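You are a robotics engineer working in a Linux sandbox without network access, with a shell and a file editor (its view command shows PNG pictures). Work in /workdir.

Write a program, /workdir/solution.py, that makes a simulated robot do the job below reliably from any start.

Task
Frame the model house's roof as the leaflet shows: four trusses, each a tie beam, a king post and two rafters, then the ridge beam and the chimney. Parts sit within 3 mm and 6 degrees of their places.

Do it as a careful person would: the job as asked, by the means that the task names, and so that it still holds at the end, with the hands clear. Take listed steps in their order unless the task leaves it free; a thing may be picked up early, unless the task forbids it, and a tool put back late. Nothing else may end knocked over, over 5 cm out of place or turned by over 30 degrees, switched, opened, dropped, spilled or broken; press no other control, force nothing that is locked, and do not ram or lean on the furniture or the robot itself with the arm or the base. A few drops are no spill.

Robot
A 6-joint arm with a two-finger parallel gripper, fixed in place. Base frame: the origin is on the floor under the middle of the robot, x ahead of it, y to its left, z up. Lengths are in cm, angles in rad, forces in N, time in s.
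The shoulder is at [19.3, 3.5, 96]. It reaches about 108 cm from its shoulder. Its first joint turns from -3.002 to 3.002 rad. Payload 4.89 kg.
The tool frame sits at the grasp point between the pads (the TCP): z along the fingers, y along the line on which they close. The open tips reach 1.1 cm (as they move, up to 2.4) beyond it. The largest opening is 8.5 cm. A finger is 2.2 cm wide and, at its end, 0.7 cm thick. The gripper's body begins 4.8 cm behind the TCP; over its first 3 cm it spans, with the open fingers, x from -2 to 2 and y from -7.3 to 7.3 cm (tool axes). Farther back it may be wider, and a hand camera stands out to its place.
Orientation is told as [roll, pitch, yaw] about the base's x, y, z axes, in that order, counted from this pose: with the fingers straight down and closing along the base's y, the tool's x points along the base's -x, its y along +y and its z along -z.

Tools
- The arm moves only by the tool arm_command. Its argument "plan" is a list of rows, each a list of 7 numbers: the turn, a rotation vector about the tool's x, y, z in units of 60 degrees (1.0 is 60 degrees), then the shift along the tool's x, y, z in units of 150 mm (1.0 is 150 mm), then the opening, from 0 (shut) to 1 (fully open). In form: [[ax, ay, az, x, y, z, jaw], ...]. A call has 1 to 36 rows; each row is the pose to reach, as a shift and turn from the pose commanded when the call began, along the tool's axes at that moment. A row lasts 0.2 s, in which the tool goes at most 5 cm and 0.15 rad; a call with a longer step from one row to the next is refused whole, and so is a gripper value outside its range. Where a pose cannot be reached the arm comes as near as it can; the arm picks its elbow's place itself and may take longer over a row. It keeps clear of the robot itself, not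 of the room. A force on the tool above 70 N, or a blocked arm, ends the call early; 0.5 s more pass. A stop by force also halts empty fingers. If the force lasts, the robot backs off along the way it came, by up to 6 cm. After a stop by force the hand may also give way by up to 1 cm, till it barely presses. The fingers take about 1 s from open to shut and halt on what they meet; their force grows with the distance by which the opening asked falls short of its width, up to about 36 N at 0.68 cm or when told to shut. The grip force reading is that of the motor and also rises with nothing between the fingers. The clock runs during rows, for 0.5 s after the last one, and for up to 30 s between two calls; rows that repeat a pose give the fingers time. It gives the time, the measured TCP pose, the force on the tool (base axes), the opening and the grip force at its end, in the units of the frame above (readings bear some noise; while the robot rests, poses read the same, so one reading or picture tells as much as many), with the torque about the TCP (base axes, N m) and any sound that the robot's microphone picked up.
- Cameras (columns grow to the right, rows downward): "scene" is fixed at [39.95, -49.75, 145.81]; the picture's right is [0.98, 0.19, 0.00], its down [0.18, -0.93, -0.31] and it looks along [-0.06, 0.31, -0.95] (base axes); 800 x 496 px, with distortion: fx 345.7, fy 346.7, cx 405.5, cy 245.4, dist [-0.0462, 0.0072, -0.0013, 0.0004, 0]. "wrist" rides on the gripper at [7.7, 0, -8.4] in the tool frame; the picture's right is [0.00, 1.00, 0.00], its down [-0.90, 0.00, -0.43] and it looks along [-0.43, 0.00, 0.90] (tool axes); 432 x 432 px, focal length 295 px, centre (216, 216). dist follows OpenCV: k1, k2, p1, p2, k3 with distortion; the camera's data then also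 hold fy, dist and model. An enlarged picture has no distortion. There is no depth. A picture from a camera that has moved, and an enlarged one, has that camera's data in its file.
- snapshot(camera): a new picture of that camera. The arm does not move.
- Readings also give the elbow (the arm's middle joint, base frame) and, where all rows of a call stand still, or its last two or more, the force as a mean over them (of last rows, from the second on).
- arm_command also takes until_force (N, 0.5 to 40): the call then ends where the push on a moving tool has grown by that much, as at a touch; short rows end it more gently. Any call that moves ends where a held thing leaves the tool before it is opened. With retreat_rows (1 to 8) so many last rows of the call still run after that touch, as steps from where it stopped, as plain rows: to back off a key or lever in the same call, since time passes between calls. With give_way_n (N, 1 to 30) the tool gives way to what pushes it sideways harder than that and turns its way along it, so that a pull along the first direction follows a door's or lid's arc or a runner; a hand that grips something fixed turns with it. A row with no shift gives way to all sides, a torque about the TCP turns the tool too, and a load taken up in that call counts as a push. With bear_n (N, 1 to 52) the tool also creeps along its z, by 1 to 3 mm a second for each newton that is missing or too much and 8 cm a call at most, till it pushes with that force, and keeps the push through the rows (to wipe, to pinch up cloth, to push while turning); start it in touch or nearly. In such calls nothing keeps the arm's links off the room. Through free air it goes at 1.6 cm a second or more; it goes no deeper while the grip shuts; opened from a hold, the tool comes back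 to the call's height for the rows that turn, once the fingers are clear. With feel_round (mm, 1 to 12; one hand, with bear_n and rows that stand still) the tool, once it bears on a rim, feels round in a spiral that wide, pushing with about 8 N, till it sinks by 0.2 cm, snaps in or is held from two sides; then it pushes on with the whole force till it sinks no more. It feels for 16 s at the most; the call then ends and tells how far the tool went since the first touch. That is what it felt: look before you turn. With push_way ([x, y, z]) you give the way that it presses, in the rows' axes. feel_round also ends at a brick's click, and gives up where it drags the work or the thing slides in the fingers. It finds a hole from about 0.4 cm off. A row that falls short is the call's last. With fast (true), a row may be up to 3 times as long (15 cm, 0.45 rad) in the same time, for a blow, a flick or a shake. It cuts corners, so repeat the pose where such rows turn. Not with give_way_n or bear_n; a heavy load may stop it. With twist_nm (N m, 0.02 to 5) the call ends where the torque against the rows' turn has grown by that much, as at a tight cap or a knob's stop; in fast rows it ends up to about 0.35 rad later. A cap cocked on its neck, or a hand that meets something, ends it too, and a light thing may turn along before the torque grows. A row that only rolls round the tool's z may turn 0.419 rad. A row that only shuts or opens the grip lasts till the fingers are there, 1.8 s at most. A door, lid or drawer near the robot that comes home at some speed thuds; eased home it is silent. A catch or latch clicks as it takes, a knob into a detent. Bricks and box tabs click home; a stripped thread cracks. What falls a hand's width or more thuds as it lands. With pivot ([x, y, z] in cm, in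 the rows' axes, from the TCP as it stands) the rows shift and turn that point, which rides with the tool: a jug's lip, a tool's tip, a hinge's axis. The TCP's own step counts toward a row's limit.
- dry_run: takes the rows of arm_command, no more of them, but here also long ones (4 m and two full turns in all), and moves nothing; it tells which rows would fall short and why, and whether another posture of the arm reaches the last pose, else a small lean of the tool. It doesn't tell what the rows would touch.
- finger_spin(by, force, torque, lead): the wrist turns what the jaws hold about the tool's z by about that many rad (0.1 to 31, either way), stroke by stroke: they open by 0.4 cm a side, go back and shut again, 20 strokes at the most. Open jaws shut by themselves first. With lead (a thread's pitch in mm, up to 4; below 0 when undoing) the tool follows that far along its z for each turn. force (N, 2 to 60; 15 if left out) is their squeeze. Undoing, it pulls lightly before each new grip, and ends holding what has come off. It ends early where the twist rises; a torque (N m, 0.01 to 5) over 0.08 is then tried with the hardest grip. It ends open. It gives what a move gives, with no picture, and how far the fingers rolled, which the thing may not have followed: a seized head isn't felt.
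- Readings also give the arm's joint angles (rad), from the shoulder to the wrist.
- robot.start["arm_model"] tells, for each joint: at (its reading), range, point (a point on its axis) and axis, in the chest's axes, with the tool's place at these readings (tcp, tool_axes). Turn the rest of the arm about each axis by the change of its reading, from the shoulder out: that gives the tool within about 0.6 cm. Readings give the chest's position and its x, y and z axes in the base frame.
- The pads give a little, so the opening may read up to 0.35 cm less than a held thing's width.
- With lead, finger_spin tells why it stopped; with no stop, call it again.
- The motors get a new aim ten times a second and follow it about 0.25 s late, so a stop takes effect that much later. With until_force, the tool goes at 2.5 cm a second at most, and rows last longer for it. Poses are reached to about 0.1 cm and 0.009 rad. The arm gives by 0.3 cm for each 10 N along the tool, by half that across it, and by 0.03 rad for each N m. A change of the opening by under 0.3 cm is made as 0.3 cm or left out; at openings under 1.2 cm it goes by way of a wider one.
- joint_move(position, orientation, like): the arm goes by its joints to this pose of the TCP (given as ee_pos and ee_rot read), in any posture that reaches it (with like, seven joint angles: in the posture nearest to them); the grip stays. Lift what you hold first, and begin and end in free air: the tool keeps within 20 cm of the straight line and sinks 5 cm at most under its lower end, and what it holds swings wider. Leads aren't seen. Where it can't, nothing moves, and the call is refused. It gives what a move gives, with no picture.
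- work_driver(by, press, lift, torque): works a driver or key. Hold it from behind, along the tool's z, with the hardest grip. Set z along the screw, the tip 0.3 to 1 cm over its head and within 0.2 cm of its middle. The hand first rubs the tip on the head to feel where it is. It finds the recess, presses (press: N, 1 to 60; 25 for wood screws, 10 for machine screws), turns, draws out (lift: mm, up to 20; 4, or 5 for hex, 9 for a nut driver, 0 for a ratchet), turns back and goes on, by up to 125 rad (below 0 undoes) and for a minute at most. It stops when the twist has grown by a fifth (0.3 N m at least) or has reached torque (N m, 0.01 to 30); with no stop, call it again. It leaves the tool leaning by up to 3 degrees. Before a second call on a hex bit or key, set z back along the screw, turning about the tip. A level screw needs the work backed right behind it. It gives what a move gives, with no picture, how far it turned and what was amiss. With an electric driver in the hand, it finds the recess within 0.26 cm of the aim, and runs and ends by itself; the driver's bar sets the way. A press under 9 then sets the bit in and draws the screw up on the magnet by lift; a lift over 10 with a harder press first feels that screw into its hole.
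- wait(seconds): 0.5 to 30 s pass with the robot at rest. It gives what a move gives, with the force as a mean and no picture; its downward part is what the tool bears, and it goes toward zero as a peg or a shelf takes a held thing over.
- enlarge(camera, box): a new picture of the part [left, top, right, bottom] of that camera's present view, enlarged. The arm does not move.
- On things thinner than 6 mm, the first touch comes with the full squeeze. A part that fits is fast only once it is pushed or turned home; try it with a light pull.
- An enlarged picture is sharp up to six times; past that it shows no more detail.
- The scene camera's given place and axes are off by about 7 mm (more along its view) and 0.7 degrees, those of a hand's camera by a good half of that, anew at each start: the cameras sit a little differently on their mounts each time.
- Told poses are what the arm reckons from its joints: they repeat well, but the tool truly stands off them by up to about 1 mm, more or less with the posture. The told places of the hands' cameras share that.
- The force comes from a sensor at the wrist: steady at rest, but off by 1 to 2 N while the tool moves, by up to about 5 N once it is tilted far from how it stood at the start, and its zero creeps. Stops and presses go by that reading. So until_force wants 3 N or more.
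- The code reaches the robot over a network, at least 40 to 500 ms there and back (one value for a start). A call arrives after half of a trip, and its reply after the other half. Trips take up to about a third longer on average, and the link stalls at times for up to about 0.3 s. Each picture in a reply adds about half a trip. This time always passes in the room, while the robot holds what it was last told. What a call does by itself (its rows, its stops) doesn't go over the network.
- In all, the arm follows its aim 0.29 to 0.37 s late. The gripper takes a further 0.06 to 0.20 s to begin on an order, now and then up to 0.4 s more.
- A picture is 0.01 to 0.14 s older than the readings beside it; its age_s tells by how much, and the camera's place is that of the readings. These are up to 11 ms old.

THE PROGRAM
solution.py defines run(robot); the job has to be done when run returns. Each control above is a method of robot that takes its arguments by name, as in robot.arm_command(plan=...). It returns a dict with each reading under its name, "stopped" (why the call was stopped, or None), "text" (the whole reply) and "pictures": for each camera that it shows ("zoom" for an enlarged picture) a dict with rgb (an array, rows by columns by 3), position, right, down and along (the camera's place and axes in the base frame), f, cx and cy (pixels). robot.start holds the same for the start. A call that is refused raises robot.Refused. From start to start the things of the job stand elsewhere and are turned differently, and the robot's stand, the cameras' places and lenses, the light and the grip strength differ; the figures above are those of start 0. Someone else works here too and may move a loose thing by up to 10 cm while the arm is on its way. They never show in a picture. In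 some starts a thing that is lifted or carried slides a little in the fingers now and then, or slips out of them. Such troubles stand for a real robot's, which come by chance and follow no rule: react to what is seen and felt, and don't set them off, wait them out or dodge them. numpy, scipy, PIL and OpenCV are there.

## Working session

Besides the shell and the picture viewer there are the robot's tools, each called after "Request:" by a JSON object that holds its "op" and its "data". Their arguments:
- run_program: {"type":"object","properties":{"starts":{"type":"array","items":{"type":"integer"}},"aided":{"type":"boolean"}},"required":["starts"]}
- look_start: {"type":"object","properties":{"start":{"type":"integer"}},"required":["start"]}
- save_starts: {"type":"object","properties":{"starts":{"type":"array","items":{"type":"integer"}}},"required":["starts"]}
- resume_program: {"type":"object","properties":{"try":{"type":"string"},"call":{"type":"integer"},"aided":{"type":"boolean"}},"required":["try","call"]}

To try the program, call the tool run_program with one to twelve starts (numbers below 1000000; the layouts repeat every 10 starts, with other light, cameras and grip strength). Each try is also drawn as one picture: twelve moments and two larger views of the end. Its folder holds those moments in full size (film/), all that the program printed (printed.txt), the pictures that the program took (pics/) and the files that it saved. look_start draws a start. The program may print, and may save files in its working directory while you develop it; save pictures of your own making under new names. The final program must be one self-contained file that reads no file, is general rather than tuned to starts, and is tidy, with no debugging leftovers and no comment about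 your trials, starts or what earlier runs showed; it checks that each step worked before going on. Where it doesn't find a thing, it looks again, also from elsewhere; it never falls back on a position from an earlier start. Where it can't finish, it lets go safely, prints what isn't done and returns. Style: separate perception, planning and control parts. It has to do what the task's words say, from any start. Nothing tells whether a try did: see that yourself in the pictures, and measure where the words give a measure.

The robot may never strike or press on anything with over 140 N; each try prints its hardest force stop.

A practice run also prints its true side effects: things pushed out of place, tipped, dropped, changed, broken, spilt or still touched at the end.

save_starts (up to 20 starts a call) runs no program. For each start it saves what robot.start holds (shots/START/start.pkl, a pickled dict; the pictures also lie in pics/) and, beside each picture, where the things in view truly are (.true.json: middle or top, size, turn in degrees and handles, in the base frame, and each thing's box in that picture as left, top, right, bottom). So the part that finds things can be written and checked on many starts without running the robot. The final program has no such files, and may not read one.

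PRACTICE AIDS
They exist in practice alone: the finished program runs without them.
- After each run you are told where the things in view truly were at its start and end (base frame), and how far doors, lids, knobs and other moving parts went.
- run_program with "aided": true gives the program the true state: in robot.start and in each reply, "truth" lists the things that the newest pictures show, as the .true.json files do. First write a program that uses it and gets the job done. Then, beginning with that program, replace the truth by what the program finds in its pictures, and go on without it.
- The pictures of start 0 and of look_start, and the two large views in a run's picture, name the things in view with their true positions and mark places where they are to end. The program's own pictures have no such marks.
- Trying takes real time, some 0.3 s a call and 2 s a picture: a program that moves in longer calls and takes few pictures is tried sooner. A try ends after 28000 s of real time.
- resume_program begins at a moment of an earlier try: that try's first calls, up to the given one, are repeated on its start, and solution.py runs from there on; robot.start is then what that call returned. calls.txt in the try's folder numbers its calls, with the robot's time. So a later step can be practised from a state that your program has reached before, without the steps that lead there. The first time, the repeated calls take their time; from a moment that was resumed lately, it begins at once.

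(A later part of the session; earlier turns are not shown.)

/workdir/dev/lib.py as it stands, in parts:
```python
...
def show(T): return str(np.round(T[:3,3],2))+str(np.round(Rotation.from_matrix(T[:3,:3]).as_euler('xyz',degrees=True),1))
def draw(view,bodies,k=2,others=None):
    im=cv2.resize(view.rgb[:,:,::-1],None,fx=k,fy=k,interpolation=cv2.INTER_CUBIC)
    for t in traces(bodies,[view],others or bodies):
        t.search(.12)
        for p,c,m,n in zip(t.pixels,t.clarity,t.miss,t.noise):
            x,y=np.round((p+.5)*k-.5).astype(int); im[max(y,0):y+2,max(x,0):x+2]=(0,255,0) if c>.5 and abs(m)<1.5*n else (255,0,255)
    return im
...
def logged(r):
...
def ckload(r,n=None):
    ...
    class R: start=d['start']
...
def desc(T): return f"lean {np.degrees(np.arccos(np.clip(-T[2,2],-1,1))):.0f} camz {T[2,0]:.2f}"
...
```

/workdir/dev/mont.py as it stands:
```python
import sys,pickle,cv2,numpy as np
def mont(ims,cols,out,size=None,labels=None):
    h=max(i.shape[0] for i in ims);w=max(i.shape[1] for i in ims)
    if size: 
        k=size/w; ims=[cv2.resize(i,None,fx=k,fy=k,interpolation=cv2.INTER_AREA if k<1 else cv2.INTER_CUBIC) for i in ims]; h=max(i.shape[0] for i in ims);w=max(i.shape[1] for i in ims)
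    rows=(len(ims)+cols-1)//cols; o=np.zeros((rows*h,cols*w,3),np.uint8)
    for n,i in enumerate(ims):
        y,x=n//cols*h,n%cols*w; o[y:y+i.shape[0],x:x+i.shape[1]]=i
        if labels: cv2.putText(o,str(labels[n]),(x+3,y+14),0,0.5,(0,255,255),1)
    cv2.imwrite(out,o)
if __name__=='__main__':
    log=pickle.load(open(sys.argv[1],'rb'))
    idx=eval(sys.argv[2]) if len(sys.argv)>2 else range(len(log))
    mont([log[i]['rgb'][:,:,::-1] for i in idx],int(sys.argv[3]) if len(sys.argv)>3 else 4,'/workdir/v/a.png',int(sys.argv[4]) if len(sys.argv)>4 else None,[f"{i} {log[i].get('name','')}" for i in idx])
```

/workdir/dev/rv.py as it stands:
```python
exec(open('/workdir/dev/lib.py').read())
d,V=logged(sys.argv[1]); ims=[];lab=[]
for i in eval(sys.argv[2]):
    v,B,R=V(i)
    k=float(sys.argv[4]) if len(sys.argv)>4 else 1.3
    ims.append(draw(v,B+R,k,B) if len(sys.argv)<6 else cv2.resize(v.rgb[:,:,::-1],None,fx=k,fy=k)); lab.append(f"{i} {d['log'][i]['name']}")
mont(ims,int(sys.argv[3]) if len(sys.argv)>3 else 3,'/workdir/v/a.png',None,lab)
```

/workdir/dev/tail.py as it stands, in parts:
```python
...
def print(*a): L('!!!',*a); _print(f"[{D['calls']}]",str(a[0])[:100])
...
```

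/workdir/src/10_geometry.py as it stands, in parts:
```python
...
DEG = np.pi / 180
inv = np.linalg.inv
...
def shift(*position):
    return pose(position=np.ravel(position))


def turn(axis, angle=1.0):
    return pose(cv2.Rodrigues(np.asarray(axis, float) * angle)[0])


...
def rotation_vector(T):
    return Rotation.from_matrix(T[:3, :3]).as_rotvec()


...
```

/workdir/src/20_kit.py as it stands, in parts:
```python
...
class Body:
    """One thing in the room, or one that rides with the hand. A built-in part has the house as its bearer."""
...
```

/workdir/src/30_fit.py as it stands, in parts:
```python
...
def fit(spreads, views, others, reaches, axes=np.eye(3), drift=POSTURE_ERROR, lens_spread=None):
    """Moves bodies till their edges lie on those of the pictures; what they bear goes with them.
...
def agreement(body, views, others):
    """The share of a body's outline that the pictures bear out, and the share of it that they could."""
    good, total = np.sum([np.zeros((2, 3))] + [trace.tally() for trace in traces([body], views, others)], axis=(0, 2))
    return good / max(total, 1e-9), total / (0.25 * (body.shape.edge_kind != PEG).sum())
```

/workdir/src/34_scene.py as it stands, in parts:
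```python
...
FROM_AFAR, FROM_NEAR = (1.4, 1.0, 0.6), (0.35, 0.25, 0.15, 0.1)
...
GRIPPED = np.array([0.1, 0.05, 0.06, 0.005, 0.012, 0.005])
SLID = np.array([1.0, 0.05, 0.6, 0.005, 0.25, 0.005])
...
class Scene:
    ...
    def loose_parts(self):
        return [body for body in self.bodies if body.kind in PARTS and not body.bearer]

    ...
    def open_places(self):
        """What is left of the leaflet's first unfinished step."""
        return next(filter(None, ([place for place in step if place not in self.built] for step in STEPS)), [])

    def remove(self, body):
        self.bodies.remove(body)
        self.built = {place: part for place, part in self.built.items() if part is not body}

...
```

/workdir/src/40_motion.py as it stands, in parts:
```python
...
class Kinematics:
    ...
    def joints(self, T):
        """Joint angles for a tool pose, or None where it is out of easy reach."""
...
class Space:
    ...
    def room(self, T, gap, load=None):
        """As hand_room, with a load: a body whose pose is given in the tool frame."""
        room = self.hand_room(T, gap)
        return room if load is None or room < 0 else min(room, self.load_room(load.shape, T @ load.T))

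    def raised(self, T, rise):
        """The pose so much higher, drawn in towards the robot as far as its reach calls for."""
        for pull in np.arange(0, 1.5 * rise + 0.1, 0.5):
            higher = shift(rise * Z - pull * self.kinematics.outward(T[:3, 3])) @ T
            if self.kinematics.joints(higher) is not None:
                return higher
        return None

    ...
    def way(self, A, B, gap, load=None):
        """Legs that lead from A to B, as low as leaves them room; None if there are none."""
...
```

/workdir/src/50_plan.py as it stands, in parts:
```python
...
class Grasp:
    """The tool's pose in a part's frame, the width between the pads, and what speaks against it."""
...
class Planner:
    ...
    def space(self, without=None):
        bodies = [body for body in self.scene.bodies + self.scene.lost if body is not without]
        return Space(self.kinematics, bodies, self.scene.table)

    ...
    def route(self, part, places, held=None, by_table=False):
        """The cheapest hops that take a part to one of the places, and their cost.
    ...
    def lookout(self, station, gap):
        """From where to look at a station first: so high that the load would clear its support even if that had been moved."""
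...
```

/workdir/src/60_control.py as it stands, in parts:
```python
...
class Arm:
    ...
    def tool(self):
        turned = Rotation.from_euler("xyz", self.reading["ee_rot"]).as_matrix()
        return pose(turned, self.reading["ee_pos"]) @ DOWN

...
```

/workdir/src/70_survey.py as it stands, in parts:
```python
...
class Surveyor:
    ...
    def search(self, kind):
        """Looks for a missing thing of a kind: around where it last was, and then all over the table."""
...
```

View /workdir/v/a.png

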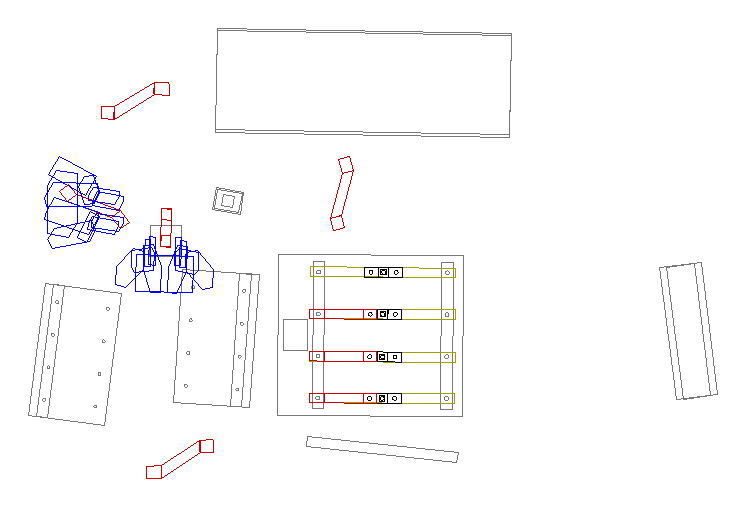

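```bash
cd /workdir && export OMP_NUM_THREADS=1 OPENBLAS_NUM_THREADS=1 && cat > dev/t1.py <<'E'
exec(open('/workdir/dev/lib.py').read())
s=ckload('021_start55',376); sc=s.scene; k=s.kinematics; pl=s.planner
d,V=logged('021_start55'); v,B,R=V(127)
A=v.tool; print(show(A),desc(A),k.joints(A))
part=min([b for b in sc.loose_parts() if b.kind=='rafter'],key=lambda b:min(np.linalg.norm(b.middle-x.middle) for x in B if x.kind=='rafter')*-1); sc.remove(part)
sc.load=Body('rafter',inv(A)@R[0].T); sp=pl.space(); print(sp.room(A,1.6,sc.load))
for h in np.arange(0,30,5):
    U=sp.raised(A,h); print(h,None if U is None else (U[:3,3].round(1),round(sp.room(U,1.6,sc.load),2),k.joints(U)))
for h in range(0,25,1): print(h,k.joints(shift(0,0,h)@A) is not None,end='; ')
hops,_=pl.route(Body('rafter',R[0].T),sc.open_places(),Grasp(inv(sc.load.T),1.6),True)
T=pl.lookout(hops[0].station,1.6); print(show(T),k.joints(T),sp.room(T,1.6,sc.load)); print(sp.way(A,T,1.6,sc.load) is None)
E
python dev/t1.py; python dev/rv.py 021_start55 "(108,109,113,114,120,127)" 3 1.3; dev/lg 021_start55 296 322 200
```

```text
[46.01 70.16 86.46][176.1  76.9 -49.7] lean 77 camz -0.97 None
-9.0
0 None
5 None
10 None
15 (array([ 36.6,  53.7, 101.5]), 3.0, array([ 0.437,  0.446,  1.638,  1.125,  0.403, -2.552]))
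20 (array([ 36.6,  53.7, 106.5]), 3.0, array([ 0.437,  0.394,  1.573,  1.008,  0.403, -2.552]))
25 (array([ 36.6,  53.7, 111.5]), 3.0, array([ 0.437,  0.355,  1.493,  0.89 ,  0.403, -2.552]))
0 False; 1 False; 2 False; 3 False; 4 False; 5 False; 6 False; 7 False; 8 False; 9 False; 10 False; 11 False; 12 False; 13 False; 14 False; 15 False; 16 False; 17 False; 18 False; 19 False; 20 False; 21 False; 22 False; 23 False; 24 False; [80.86 27.63 79.85][179.8 -12.9  71.2] [0.123 0.864 1.278 2.245 1.37  2.033] 3.0
True
[296] follow pic 102 rafter True 0.98 False [51.09 53.31 79.8][-169.8 86.9 -36.6] moved [-0.05 -0.03 0.03][-0.7 -0. -0.4]
[298] grip 0 gap 1.36 22.0 F [0.6, -1.2, 1.7]
[299] PUT rafter 1 on the chimney's side
[302] sight pic 103 load 1.00 slid [-0.02 -0.02] -0.0 house 0.84 [-0.12 0.02] off [-0.27 -0.1 11.41] [-0.2 -0.1 -0.2]
[305] sight pic 104 load 0.99 slid [0.02 -0.02] -0.2 house 0.76 [0. -0.] off [-0.01 -0. 1.7] [-0.2 -0.1 -0.1]
[306] press True twist 0.19 dF [0. 1.6 0.6] short [0.04 0.03 0.05]
[307] press True twist 0.08 dF [-0.1 -1.4 3.4] short [0.02 0.06 0.15]
[308] sight pic 105 load 1.00 slid [0.01 -0.02] 0.2 house 0.83 [0.01 -0.01] off [-0.05 0.09 -0.09] [0.3 0. 0.3]
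[309] grip 2.15 gap 2.16 0.1 F [-3.1, -1.1, -1.5]
[311] follow pic 106 rafter True 0.95 False [50.42 40.87 83.11][-1. 0.2 134.2] moved [-0.02 -0.01 0.09][-0.6 0.1 0.5]
[311] ENTER rafter 1 on the chimney's side True [0.02 -0.05 -0.07][-1. 0. 0.7]
[311] route rafter [48.4 58.5 75.] inf [] 5.4s
[311] route rafter [39.8 80.1 75.1] 17.0 [(1.6, 2.4, 'house', 'lean 75 camz -0.97'), (1.4, 3.0, 'house', 'lean 60 camz -0.87')] 1.6s
[311] route rafter [57.9 69.3 74.8] inf [] 4.9s
[311] route rafter [50.8 75.6 74.7] inf [] 5.0s
[311] route rafter [44.3 80.4 74.7] inf [] 0.1s
[311] route rafter [19. 57.7 74.7] inf [] 0.1s
[311] route rafter [17.5 56.3 74.7] inf [] 0.1s
[311] TAKE rafter [39.81 80.08 75.05][92. -3.1 -173.6] tip [3.7 -0.2 -1.8] lean 12 camz 0.21
[314] follow pic 107 rafter True 0.92 False [39.78 80.04 75.07][92.1 -3.1 -173.6] moved [0.03 0.01 -0.03][0.1 -0. 0.]
[316] grip 0 gap 1.61 22.0 F [0.1, 0.0, 0.9]
[317] PUT house
[319] sight pic 108 load 0.75 slid [0.25 -0.2] -7.8 house 0.88 [0.07 0.05] off [-0.09 0.11 14.99] [7.8 -0.7 0.2]
[322] sight pic 109 load 0.83 slid [0.02 -0.02] 0.1 house 0.74 [0.01 0.08] off [-0.05 -0.03 2.44] [0.1 0.2 -0.]
```

View /workdir/v/a.png

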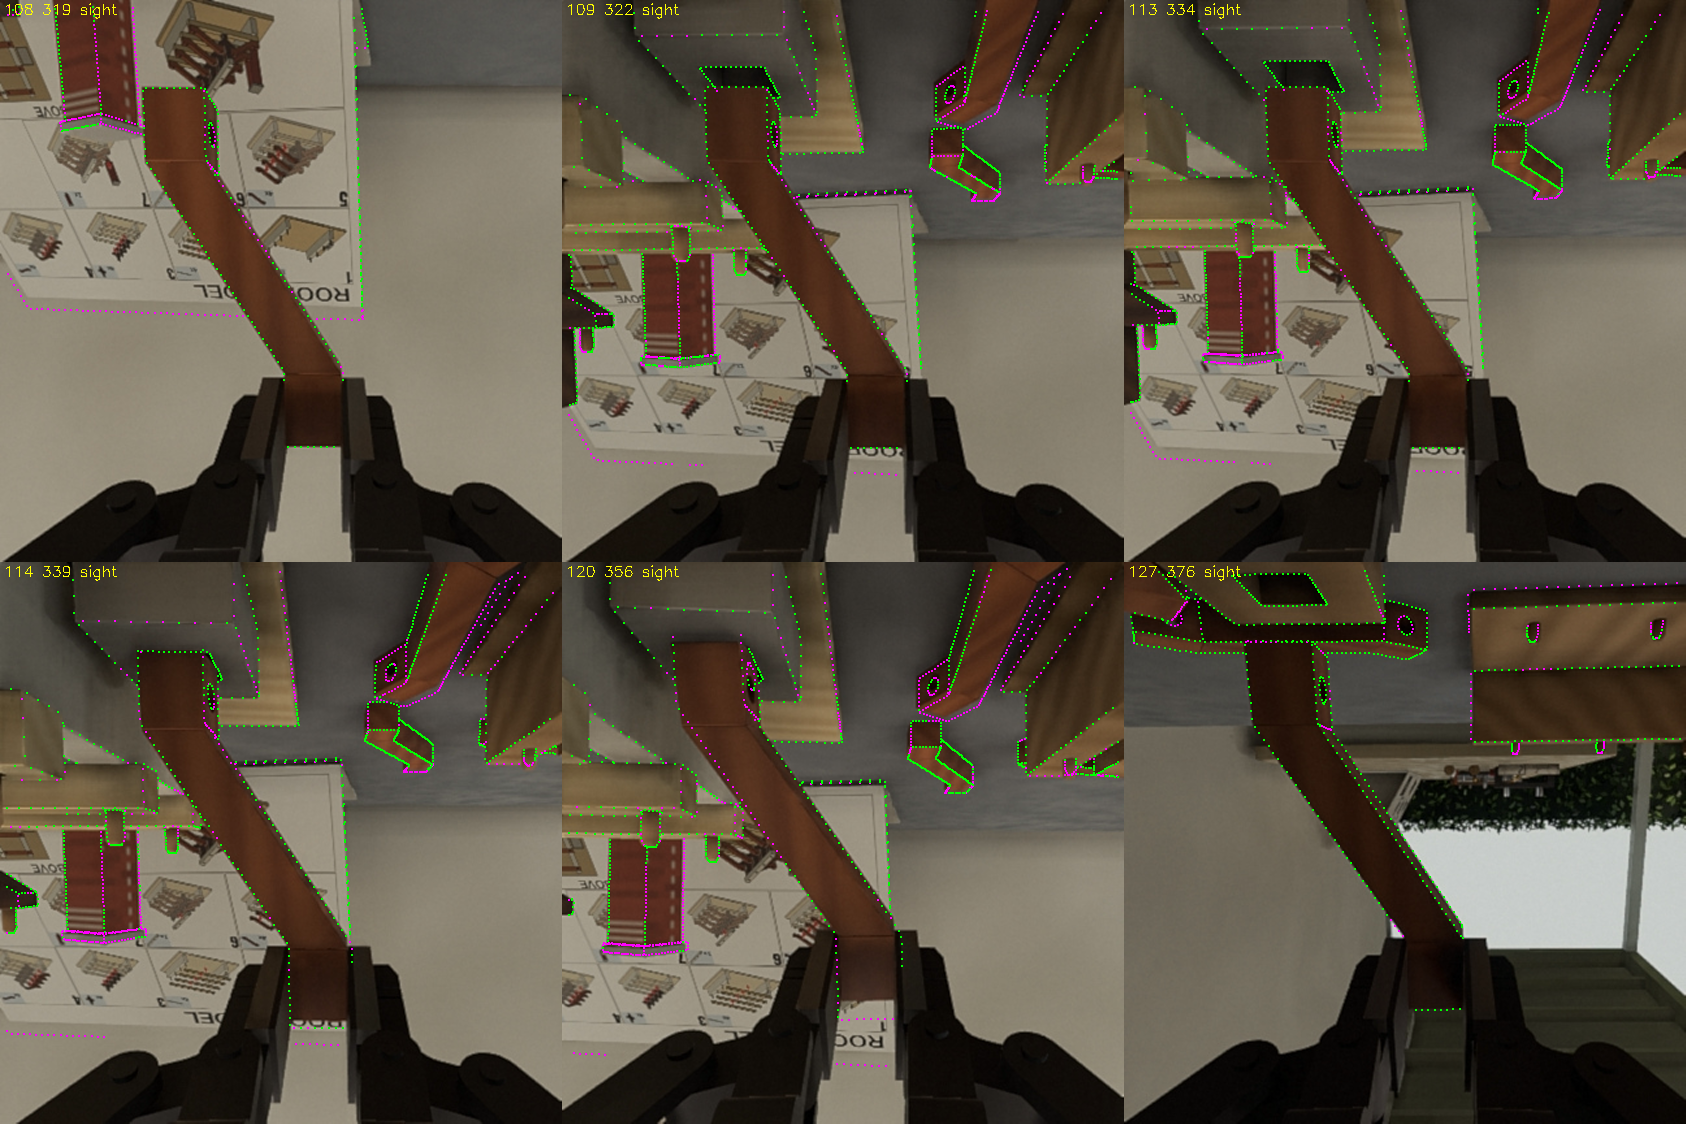

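```bash
cd /workdir && export OMP_NUM_THREADS=1 OPENBLAS_NUM_THREADS=1 && cat > dev/t1.py <<'E'
exec(open('/workdir/dev/lib.py').read())
d,V=logged('021_start55'); v,B,R=V(108)
L0=inv(v.tool)@R[0].T; S=shift(0,0,1.5)@shift(0.25,0,-0.2)@turn(Y,-7.8*DEG)@shift(0,0,-1.5); G=inv(S)@L0
ims=[]
for i in (108,109,113,122,127):
    v,B,R=V(i); r=R[0]; out=[]
    for a in (-12,-8,-4,0,4,8):
      for sp in (GRIPPED,SLID):
        r.T=v.tool@shift(0,0,1.5)@turn(Y,a*DEG)@shift(0,0,-1.5)@G; v.offset=np.zeros(3)
        fit({r:sp},[v],B,FROM_NEAR,v.tool[:3,:3]); e=shift(0,0,-1.5)@inv(v.tool)@r.T@inv(G)@shift(0,0,1.5)
        sh,sz=agreement(r,[v],B); out.append(f"{a}->{rotation_vector(e)[1]/DEG:.1f},{e[0,3]:.2f},{e[2,3]:.2f}:{sh:.2f}/{sz:.2f}")
        if a==0 and sp is GRIPPED and i in (108,109): ims.append(draw(v,[r],2,B))
    print(i,'G',*out[::2],'\n    S',*out[1::2])
mont(ims,2,'/workdir/v/a.png',None,['108','109'])
E
python dev/t1.py
```

```text
108 G -12->-11.7,0.12,-0.01:0.50/1.25 -8->-7.5,0.21,-0.10:0.76/1.26 -4->-4.5,0.06,0.03:0.83/0.95 0->-1.2,0.00,0.06:0.54/1.20 4->3.2,-0.01,0.05:0.41/1.22 8->7.7,-0.01,0.01:0.32/1.23 
    S -12->-11.6,0.29,-0.25:0.52/1.27 -8->-8.2,0.28,-0.23:0.80/1.27 -4->-8.1,0.27,-0.22:0.80/1.27 0->-7.1,0.33,-0.29:0.66/1.27 4->-8.0,0.62,-0.63:0.58/1.31 8->3.1,0.13,-0.11:0.40/1.25
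109 G -12->-11.8,0.10,-0.01:0.43/1.25 -8->-7.4,0.21,-0.11:0.71/1.26 -4->-4.4,0.07,-0.00:0.81/0.94 0->-1.5,-0.08,0.11:0.64/1.17 4->3.1,0.07,-0.04:0.36/1.22 8->7.6,-0.06,0.05:0.36/1.23 
    S -12->-14.2,0.42,-0.52:0.50/1.29 -8->-7.6,0.26,-0.22:0.78/1.26 -4->-7.8,0.27,-0.24:0.79/1.26 0->-7.8,0.27,-0.24:0.79/1.27 4->-9.6,0.78,-0.83:0.64/1.34 8->2.6,0.12,-0.12:0.43/1.25
113 G -12->-11.8,0.12,-0.02:0.36/1.25 -8->-7.4,0.21,-0.11:0.72/1.26 -4->-4.4,0.07,0.00:0.84/0.93 0->-1.4,-0.09,0.12:0.66/1.17 4->3.3,0.03,0.00:0.34/1.22 8->7.3,0.03,-0.04:0.35/1.23 
    S -12->-14.1,0.37,-0.36:0.45/1.28 -8->-7.6,0.26,-0.22:0.79/1.26 -4->-7.5,0.26,-0.22:0.80/1.26 0->-7.5,0.25,-0.21:0.79/1.26 4->-9.0,0.69,-0.73:0.57/1.33 8->0.2,0.33,-0.36:0.41/1.26
122 G -12->-12.0,0.10,-0.03:0.34/1.25 -8->-8.0,0.08,-0.04:0.31/1.24 -4->-4.0,0.15,-0.11:0.29/1.01 0->1.0,-0.06,0.04:0.90/1.19 4->3.7,-0.09,0.05:0.70/1.18 8->6.9,-0.05,-0.00:0.49/1.23 
    S -12->-11.8,0.39,-0.41:0.36/1.29 -8->-11.0,0.40,-0.44:0.36/1.29 -4->-7.3,0.40,-0.46:0.44/1.29 0->3.1,-0.16,0.16:0.91/1.17 4->2.8,-0.09,0.08:0.84/1.18 8->2.6,0.10,-0.16:0.69/1.22
127 G -12->-11.9,0.09,-0.05:0.37/1.25 -8->-8.1,0.08,-0.05:0.34/1.24 -4->-4.0,0.15,-0.13:0.23/1.02 0->0.8,-0.04,-0.00:0.89/1.20 4->3.4,-0.11,0.05:0.78/1.17 8->6.6,-0.01,-0.06:0.42/1.23 
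    S -12->-13.3,0.43,-0.49:0.40/1.29 -8->-11.9,0.44,-0.51:0.39/1.29 -4->-6.7,0.40,-0.48:0.42/1.29 0->2.5,-0.12,0.09:0.89/1.17 4->2.0,-0.08,0.04:0.90/1.18 8->2.0,0.16,-0.26:0.62/1.33
```

View /workdir/v/a.png

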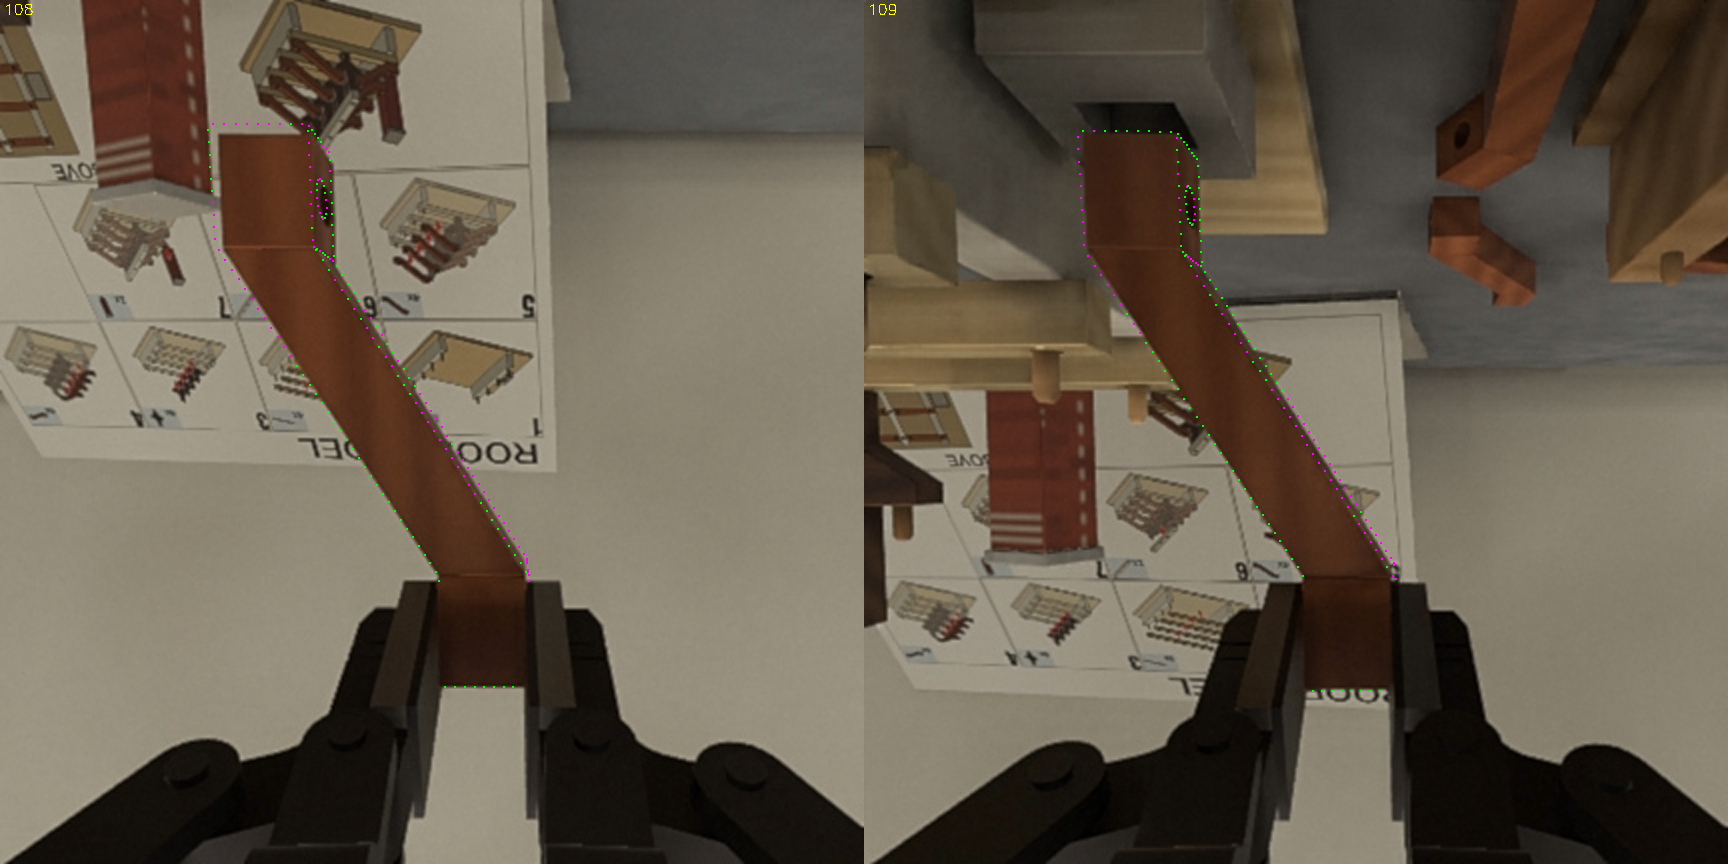

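```bash
cd /workdir && dev/lg 021_start57 388 420 200 | grep -v 'detect\|route.*inf'; echo ...; dev/lg 021_start57 492 508 200| grep -v 'detect\|route.*inf'; echo ...; dev/lg 021_start57 552 587 200| grep -v 'detect\|route.*inf'
```

```text
[388] PUT rafter 4 on the chimney's side
[390] sight pic 133 load 1.01 slid [-0.02 -0.11] 0.1 house 0.89 [-0.01 -0.03] off [-0.55 0.02 12.19] [0. -0.3 -0.4]
[393] sight pic 134 load 1.01 slid [0.01 -0.] 0.0 house 0.90 [0.04 -0.01] off [-0.05 -0.01 1.75] [0. -0.4 -0.1]
[394] press True twist 0.17 dF [0. -0.3 1.4] short [-0.04 0.02 0.04]
[395] press True twist 0.29 dF [-1.2 1.1 4.3] short [-0.05 0.05 0.21]
[396] sight pic 135 load 0.99 slid [-0.01 0.02] -0.0 house 0.89 [-0.01 0.02] off [-0.05 -0. -0.] [0. -0. 0.1]
[397] grip 3.0 gap 3.0 0.0 F [1.5, -3.3, 1.2]
[399] follow pic 136 rafter True 0.94 False [42.07 58.82 83.08][-0.2 0.1 137.] moved [-0.02 0.01 -0.04][-0.2 0.2 0.2]
[399] ENTER rafter 4 on the chimney's side True [0.03 0.01 -0.06][-0.2 0.3 0.2]
[404] send 10 [] False off [0.86 0.57 0.13] 0.040 F [1.7, 1.6, 0.2] M [-0.18, 0.21, 0.04] gap 3.0 [] 
[405] send 8 [20] False off [0.01 0.01 -4.02] 0.001 F [1.8, 1.2, -0.1] M [-0.12, 0.21, 0.07] gap 3.0 [] 
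[405] !!! Trying again: the arm was stopped on its way.
[405] TAKE STOCK
[411] ROOF house 0.83 [-0.11 0.02] [0.85, 0.88, 0.85, 0.83, 0.76, 0.73, 0.73, 0.76, 0.82, 0.83, 0.85, 0.85]
[416] send 8 [] False off [-2.31 2.54 0.2] 0.087 F [0.1, 0.8, -0.2] M [-0.12, 0.0, 0.0] gap 3.0 [] 
[417] send 8 [20] False off [0.04 -0.02 -3.82] 0.002 F [0.8, 0.6, -0.1] M [-0.07, 0.1, 0.0] gap 3.0 [] 
[417] !!! Trying again: the arm was stopped on its way.
[417] TAKE STOCK
...
[492] sight pic 175 load 1.04 slid [-0. 0.] 0.1 holder 0.63 [-0.03 0.1] off [-0.9 -0.16 3.39] [0.2 14.6 0.3]
[494] sight pic 176 load 1.04 slid [-0.01 0.01] -0.0 holder 0.59 [0. -0.01] off [0.03 0.02 2.49] [-0.1 -0.2 -0.1]
[495] press False twist 0.04 dF [0.7 0.2 1.6] short [0.01 0.02 0.25]
[496] send 2 [8.0] True off [-0.04 0.12 -0.05] 0.009 F [1.5, -2.4, 5.7] M [0.06, 0.16, 0.06] gap 1.64 
[497] press False twist 0.04 dF [0.5 3.6 -6.] short [-0.09 0.26 1.97]
[498] sight pic 177 load 0.86 slid [0.03 -0.04] 0.4 holder 0.56 [0. 0.21] off [-0.24 0.39 1.83] [0.2 0.4 -0.5]
[506] examine pic 180 holder True 0.64 True [27.98 78.91 73.95][-0. 0. 43.7] moved [1.99 -0.07 -0.02][-0. 0. -90.8]
[506] !!! Trying again: the holder may have moved.
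[506] route rafter [25.8 78.8 84.2] 10.3 [(1.6, 0.0, 'house', 'lean 46 camz 0.71'), (1.4, 3.0, 'house', 'lean 15 camz -0.26')] 2.0s
[506] PUT house
[508] sight pic 181 load 1.00 slid [0.04 -0.06] 0.6 house 0.92 [0. -0.11] off [-0.05 0.16 15.08] [0.4 -0. 0.]
...
[552] press True twist 0.04 dF [-1.7 -0.2 8.] short [-0.07 0. 0.29]
[553] press False twist 0.05 dF [3.3 0.6 -6.] short [-0.06 0. 1.23]
[554] sight pic 193 load 1.03 slid [0.01 -0.01] -0.1 house 0.89 [-0.08 0.] off [0.04 -0.04 1.01] [0.4 -0.5 -0.2]
[556] sight pic 194 load 1.01 slid [0. -0.01] 0.1 house 0.87 [0.06 -0.] off [-0.01 0.05 2.42] [0.1 -0.2 -0.]
[558] sight pic 195 load 0.99 slid [0.01 -0.01] -0.1 house 0.92 [-0.04 -0.] off [0.01 -0. 1.68] [-0.1 0.4 -0.2]
[559] press True twist 0.16 dF [-0.5 0.1 6.5] short [-0.04 -0.04 0.28]
[560] press False twist 0.04 dF [0.7 -0.2 -4.7] short [-0.04 -0.05 1.24]
[561] sight pic 196 load 1.03 slid [-0.01 0.] 0.1 house 0.90 [-0.04 -0.01] off [0.04 -0.07 1.04] [0.8 -0.3 -0.]
[563] sight pic 197 load 1.04 slid [0.01 -0.01] -0.0 house 0.88 [0.08 0.03] off [-0.05 -0.07 2.4] [-0.2 0.1 0.2]
[565] sight pic 198 load 0.99 slid [-0.01 0.01] 0.1 house 0.92 [-0.03 -0.02] off [0.03 0.07 1.66] [0.3 -0.1 0.1]
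[567] press True twist 0.03 dF [1. 0.5 7.5] short [-0.07 -0.01 0.28]
[568] press False twist 0.13 dF [-0.3 0.5 -4.5] short [-0.07 -0.02 1.23]
[569] sight pic 199 load 1.04 slid [0.01 -0.] -0.1 house 0.88 [-0.05 -0.01] off [-0. -0.06 1.05] [0.5 -0.2 -0.1]
[571] sight pic 200 load 1.02 slid [-0. -0.] 0.0 house 0.87 [0.09 -0.01] off [-0.04 0.03 2.39] [0. -0.1 -0.]
[573] sight pic 201 load 1.02 slid [0.01 -0.01] -0.1 house 0.92 [-0.04 0.01] off [-0.02 0.01 1.7] [0.1 -0. -0.2]
[574] press True twist 0.07 dF [0.7 0.6 8.5] short [-0.07 -0.01 0.29]
[575] press False twist 0.06 dF [0.7 -0.3 -6.3] short [-0.06 -0.02 1.25]
[576] sight pic 202 load 1.04 slid [0.01 -0.01] -0.0 house 0.85 [-0.03 -0.] off [-0.03 -0.06 1.07] [0.4 -0.4 -0.1]
[578] sight pic 203 load 1.04 slid [-0. -0.] 0.1 house 0.87 [0.06 0.] off [-0.07 -0.04 2.45] [0. -0.2 0.2]
[580] sight pic 204 load 1.03 slid [-0. 0.] -0.0 house 0.90 [-0.03 -0.02] off [0.08 0.05 1.66] [0. 0.4 -0.1]
[582] press True twist 0.02 dF [-0.4 0.8 8.] short [-0.06 -0.01 0.29]
[583] press False twist 0.02 dF [1.4 -0.7 -5.] short [-0.08 -0.02 1.24]
[584] sight pic 205 load 1.03 slid [0.02 -0.01] -0.1 house 0.88 [-0.03 -0.] off [-0.06 -0.08 1.06] [0.4 -0.5 -0.3]
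[586] sight pic 206 load 1.04 slid [-0.01 -0.] 0.1 house 0.89 [0.08 0.02] off [-0.1 -0.09 2.35] [-0.1 0.4 0.5]
[586] !!! Trying again: the rafter does not go into its place.
[586] route rafter [37.8 38. 85.5] 14.4 [(1.35, 0.0, 'holder', 'lean 54 camz 0.59'), (1.35, 2.15, 'house', 'lean 67 camz 0.38')] 4.2s
[586] PUT holder
```

```bash
cd /workdir && dev/lg 021_start59 168 201 170 | grep -v 'detect\|route.*inf'; echo ...; dev/lg 021_start59 388 400 170| grep -v 'detect\|route.*inf'; echo ...; dev/lg 021_start59 434 447 170| grep -v 'detect\|route.*inf'; echo ...; dev/lg 021_start54 548 581 170| grep -v 'detect\|route.*inf'
```

```text
[168] sight pic 57 load 0.97 slid [-0.01 0.] 0.1 house 0.84 [0.01 0.] off [-0.04 0.05 1.22] [-0.2 -0.2 0.1]
[170] sight pic 58 load 0.97 slid [0. -0.] 0.0 house 0.88 [-0.01 -0.03] off [0.04 0.02 2.41] [-0.3 -0.2 0.2]
[172] sight pic 59 load 0.97 slid [0. 0.] 0.0 house 0.85 [-0.01 0.02] off [-0.02 -0.04 1.71] [0. 0.2 -0.3]
[173] press True twist 0.04 dF [-1.4 -1.3 10.9] short [-0.02 -0.03 0.48]
[174] press False twist 0.02 dF [1.5 1.2 -9.] short [0.02 -0. 1.43]
[175] sight pic 60 load 0.95 slid [-0.01 0.01] 0.1 house 0.84 [0.02 0.] off [-0.03 0.01 1.22] [0. 0.2 -0.3]
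[177] sight pic 61 load 0.96 slid [-0. -0.] -0.0 house 0.88 [-0. 0.01] off [-0.03 -0.04 2.43] [-0.2 0.3 -0.2]
[179] sight pic 62 load 0.96 slid [-0.02 0.02] 0.0 house 0.87 [-0.01 0.] off [-0.02 0.02 1.69] [0.3 -0.1 0.2]
[180] press True twist 0.13 dF [-0.2 -1.2 8.6] short [-0.02 0.02 0.46]
[181] press False twist 0.05 dF [0.6 1.2 -7.] short [0.01 0.04 1.41]
[182] sight pic 63 load 0.98 slid [0.01 -0.] -0.0 house 0.88 [0. -0.04] off [-0.02 0.09 1.22] [0.2 0. 0.2]
[184] sight pic 64 load 0.95 slid [-0.02 0.01] 0.1 house 0.88 [-0.02 0.02] off [-0.02 0.02 2.41] [0.2 -0.1 0.2]
[186] sight pic 65 load 0.97 slid [0.01 -0.] 0.1 house 0.86 [0.01 0.01] off [0.01 -0.04 1.7] [-0.5 -0.3 -0.2]
[188] press True twist 0.03 dF [-1.9 -1.2 8.4] short [0.02 -0.02 0.46]
[189] press False twist 0.03 dF [0.9 1.3 -7.3] short [0.04 -0.01 1.41]
[190] sight pic 66 load 0.97 slid [0. -0.] 0.0 house 0.84 [-0.02 -0.01] off [0.05 0.01 1.2] [-0.1 0.1 -0.3]
[192] sight pic 67 load 0.96 slid [-0.02 0.01] 0.0 house 0.88 [0.01 0.] off [-0.02 -0.04 2.45] [-0.1 0.1 -0.2]
[194] sight pic 68 load 0.96 slid [0.01 -0.] 0.1 house 0.86 [-0. 0.01] off [0.03 -0. 1.7] [0.3 -0.3 0.3]
[196] press True twist 0.05 dF [-0.9 -0.7 9.1] short [0.03 0.01 0.44]
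[197] press False twist 0.05 dF [0.7 1.2 -7.5] short [0.05 0.02 1.39]
[198] sight pic 69 load 0.96 slid [-0.01 0.] 0.0 house 0.86 [0.01 -0.01] off [0.02 0.05 1.18] [0.1 -0.1 -0.]
[200] sight pic 70 load 0.96 slid [-0. 0.] -0.1 house 0.87 [0.01 0.01] off [-0.02 -0. 2.44] [-0. -0.1 -0.]
[200] !!! Trying again: the post does not go into its place.
[200] route post [51.6 53. 86.6] 2.5 [(1.4, 0.0, 'house', 'lean 1 camz -0.02')] 0.0s
[200] PUT king post 3
...
[389] grip 0 gap 1.73 39.3 F [-0.7, -1.5, 4.3]
[390] PUT holder
[394] tell_apart 0.00 load 
[399] examine pic 134 holder True 0.66 True [39.96 88.11 73.9][-0. -0. 133.2] moved [0.07 0.1 0.][-0. 0. -1.]
[399] !!! Trying again: the holder may have moved.
[399] route rafter [38.8 95.7 81.4] 8.2 [(1.6, 0.0, 'holder', 'lean 44 camz 0.69'), (1.4, 3.0, 'house', 'lean 60 camz 0.87')] 0.1s
[399] PUT holder
...
[434] follow pic 146 rafter True 0.92 False [38.68 86.55 78.56][-3.3 -88.3 -133.] moved [0.14 0.16 0.04][-0.3 0.2 -0.1]
[436] grip 0 gap 1.73 39.9 F [-1.7, -1.5, 4.2]
[437] PUT holder
[441] tell_apart 0.00 load 
[446] examine pic 149 holder True 0.59 True [39.75 87.87 73.9][-0. 0. 131.7] moved [0.07 0.07 0.][-0. 0. -0.9]
[446] !!! Trying again: the holder may have moved.
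[446] route rafter [38.5 95.6 81.4] 8.2 [(1.6, 0.0, 'holder', 'lean 44 camz 0.69'), (1.4, 3.0, 'house', 'lean 60 camz 0.87')] 0.1s
[446] PUT holder
...
[549] sight pic 174 load 0.88 slid [-0. 0.] -0.1 house 0.84 [-0.02 0.02] off [0.04 -0.1 3.22] [0.3 -0.4 -0.]
[551] sight pic 175 load 0.86 slid [0.03 -0.04] -0.2 house 0.85 [-0. -0.04] off [-0.03 0.01 2.54] [-0. -0.1 -0.1]
[552] press False twist 0.06 dF [-0.7 0.2 1.1] short [0.02 0.01 0.41]
[554] sight pic 176 load 0.85 slid [-0.01 0.] -0.1 house 0.86 [0.03 0.02] off [-0. -0. 3.29] [0.1 -0.1 -0.2]
[556] sight pic 177 load 0.87 slid [0.03 -0.03] -0.1 house 0.83 [0. 0.01] off [-0.08 -0.03 2.51] [0.2 0.4 -0.1]
[558] press False twist 0.04 dF [0.1 0.1 0.4] short [-0.02 -0.02 0.42]
[559] send 2 [8.0] True off [-0.19 -0.01 -0.23] 0.025 F [-1.0, -2.6, 5.8] M [0.15, -0.39, -0.07] gap 1.64 
[560] press False twist 0.01 dF [-0.6 0.4 -4.9] short [-0.24 -0.05 1.96]
[561] sight pic 178 load 0.83 slid [-0.1 -0.11] 0.9 house 0.82 [-0.01 -0.03] off [-0.09 -0.24 1.87] [-0.6 -0.5 0.8]
[563] sight pic 179 load 0.93 slid [-0.05 0.05] -0.2 house 0.83 [0.01 0.02] off [-0.13 -0.25 3.37] [-0.9 -0.5 0.4]
[565] sight pic 180 load 0.90 slid [0.01 0.01] -0.1 house 0.82 [0. -0.03] off [0. 0.11 2.5] [0.2 -0.2 -0.2]
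[567] press False twist 0.04 dF [0. -0.7 1.3] short [-0.04 -0.05 0.41]
[568] send 2 [8.0] False off [0.18 0.07 -1.96] 0.008 F [-1.3, -2.1, -1.0] M [0.24, -0.15, -0.05] gap 1.61 stopped in row 2: it sank and bears again, or is held from t 
[569] press True twist 0.24 dF [1.2 0.7 3.4] short [0.05 0.02 0.17]
[570] sight pic 181 load 0.82 slid [0.38 -0.72] -3.3 house 0.77 [0.01 0.04] off [0.02 -0.56 -0.14] [4. -0.2 0.2]
[572] sight pic 182 load 0.85 slid [-0.28 0.67] 1.2 house 0.80 [0.01 -0.02] off [0.05 0.03 3.23] [2.3 0.3 -0.]
[574] sight pic 183 load 0.87 slid [-0. -0.] 0.0 house 0.81 [0. 0.02] off [0.02 -0.01 2.56] [0.1 0.2 -0.2]
[575] press False twist 0.01 dF [-0.2 0.6 -0.1] short [-0.06 -0.01 0.42]
[576] send 2 [8.0] True off [-0.16 -0.09 -0.12] 0.023 F [0.3, -0.6, 7.6] M [0.32, -0.56, 0.08] gap 1.64 
[577] press False twist 0.39 dF [-1.6 -1.4 -6.8] short [-0.27 -0.16 2.06]
[578] sight pic 184 load 0.88 slid [-0.02 -0.] -0.1 house 0.80 [-0. 0.02] off [-0.02 -0.33 1.9] [0.3 -0.4 -0.4]
[580] sight pic 185 load 0.86 slid [-0. -0.01] -0.1 house 0.83 [-0.01 -0.02] off [-0.05 -0.33 3.26] [0.3 0. -0.4]
[580] !!! Trying again: the rafter does not go into its place.
[580] route rafter [46.4 57.1 83.3] 14.9 [(1.6, 0.0, 'house', 'lean 72 camz -0.95'), (1.4, 2.2, 'house', 'lean 75 camz 0.97')] 0.6s
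[580] PUT house
```

```bash
cd /workdir && export OMP_NUM_THREADS=1 OPENBLAS_NUM_THREADS=1 && cat > dev/puts.py <<'E'
exec(open('/workdir/dev/lib.py').read())
import re,collections,os
st=collections.defaultdict(list)
for r in sum([sorted(glob.glob(f'/workdir/runs/{a}_start*')) for a in sys.argv[1:]],[]):
    if not os.path.exists(r+'/log.pkl'): continue
    d=pickle.load(open(r+'/log.pkl','rb')); cur=None
    for l in open(r+'/log.txt'):
        m=re.search(r'\] PUT (.*)',l)
        if m: cur=dict(to=m[1],pics=[],bad=0)
        elif cur is not None:
            m=re.search(r'sight pic (\d+)',l)
            if m: cur['pics'].append(int(m[1]))
            if ('grip' in l or '!!!' in l):
                if cur['pics']:
                    p=d['log'][cur['pics'][-1]]; T=p['tool']; k=p['riders'][0][0] if p.get('riders') else '?'
                    to=cur['to'] if cur['to'] in('holder','house','None') else 'place'
                    st[k,to,round(p['gap'],1),int(round(np.degrees(np.arccos(-T[2,2]))/15)*15),round(T[2,0]*4)/4].append('X' if '!!!' in l else str(max(0,(len(cur['pics'])-2)//2)))
                cur=None
for k in sorted(st): print(*k,''.join(sorted(st[k])))
E
python dev/puts.py 019 020 021; python dev/rv.py 021_start57 "(174,175,176,178,179,180)" 3 1.3
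```

```text
/workdir/dev/puts.py:17: RuntimeWarning: invalid value encountered in arccos
  st[k,to,round(p['gap'],1),int(round(np.degrees(np.arccos(-T[2,2]))/15)*15),round(T[2,0]*4)/4].append('X' if '!!!' in l else str(max(0,(len(cur['pics'])-2)//2)))
Traceback (most recent call last):
  File "/workdir/dev/puts.py", line 17, in <module>
    st[k,to,round(p['gap'],1),int(round(np.degrees(np.arccos(-T[2,2]))/15)*15),round(T[2,0]*4)/4].append('X' if '!!!' in l else str(max(0,(len(cur['pics'])-2)//2)))
                                  ~~~~~^^^^^^^^^^^^^^^^^^^^^^^^^^^^^^^^^^^
ValueError: cannot convert float NaN to integer
```

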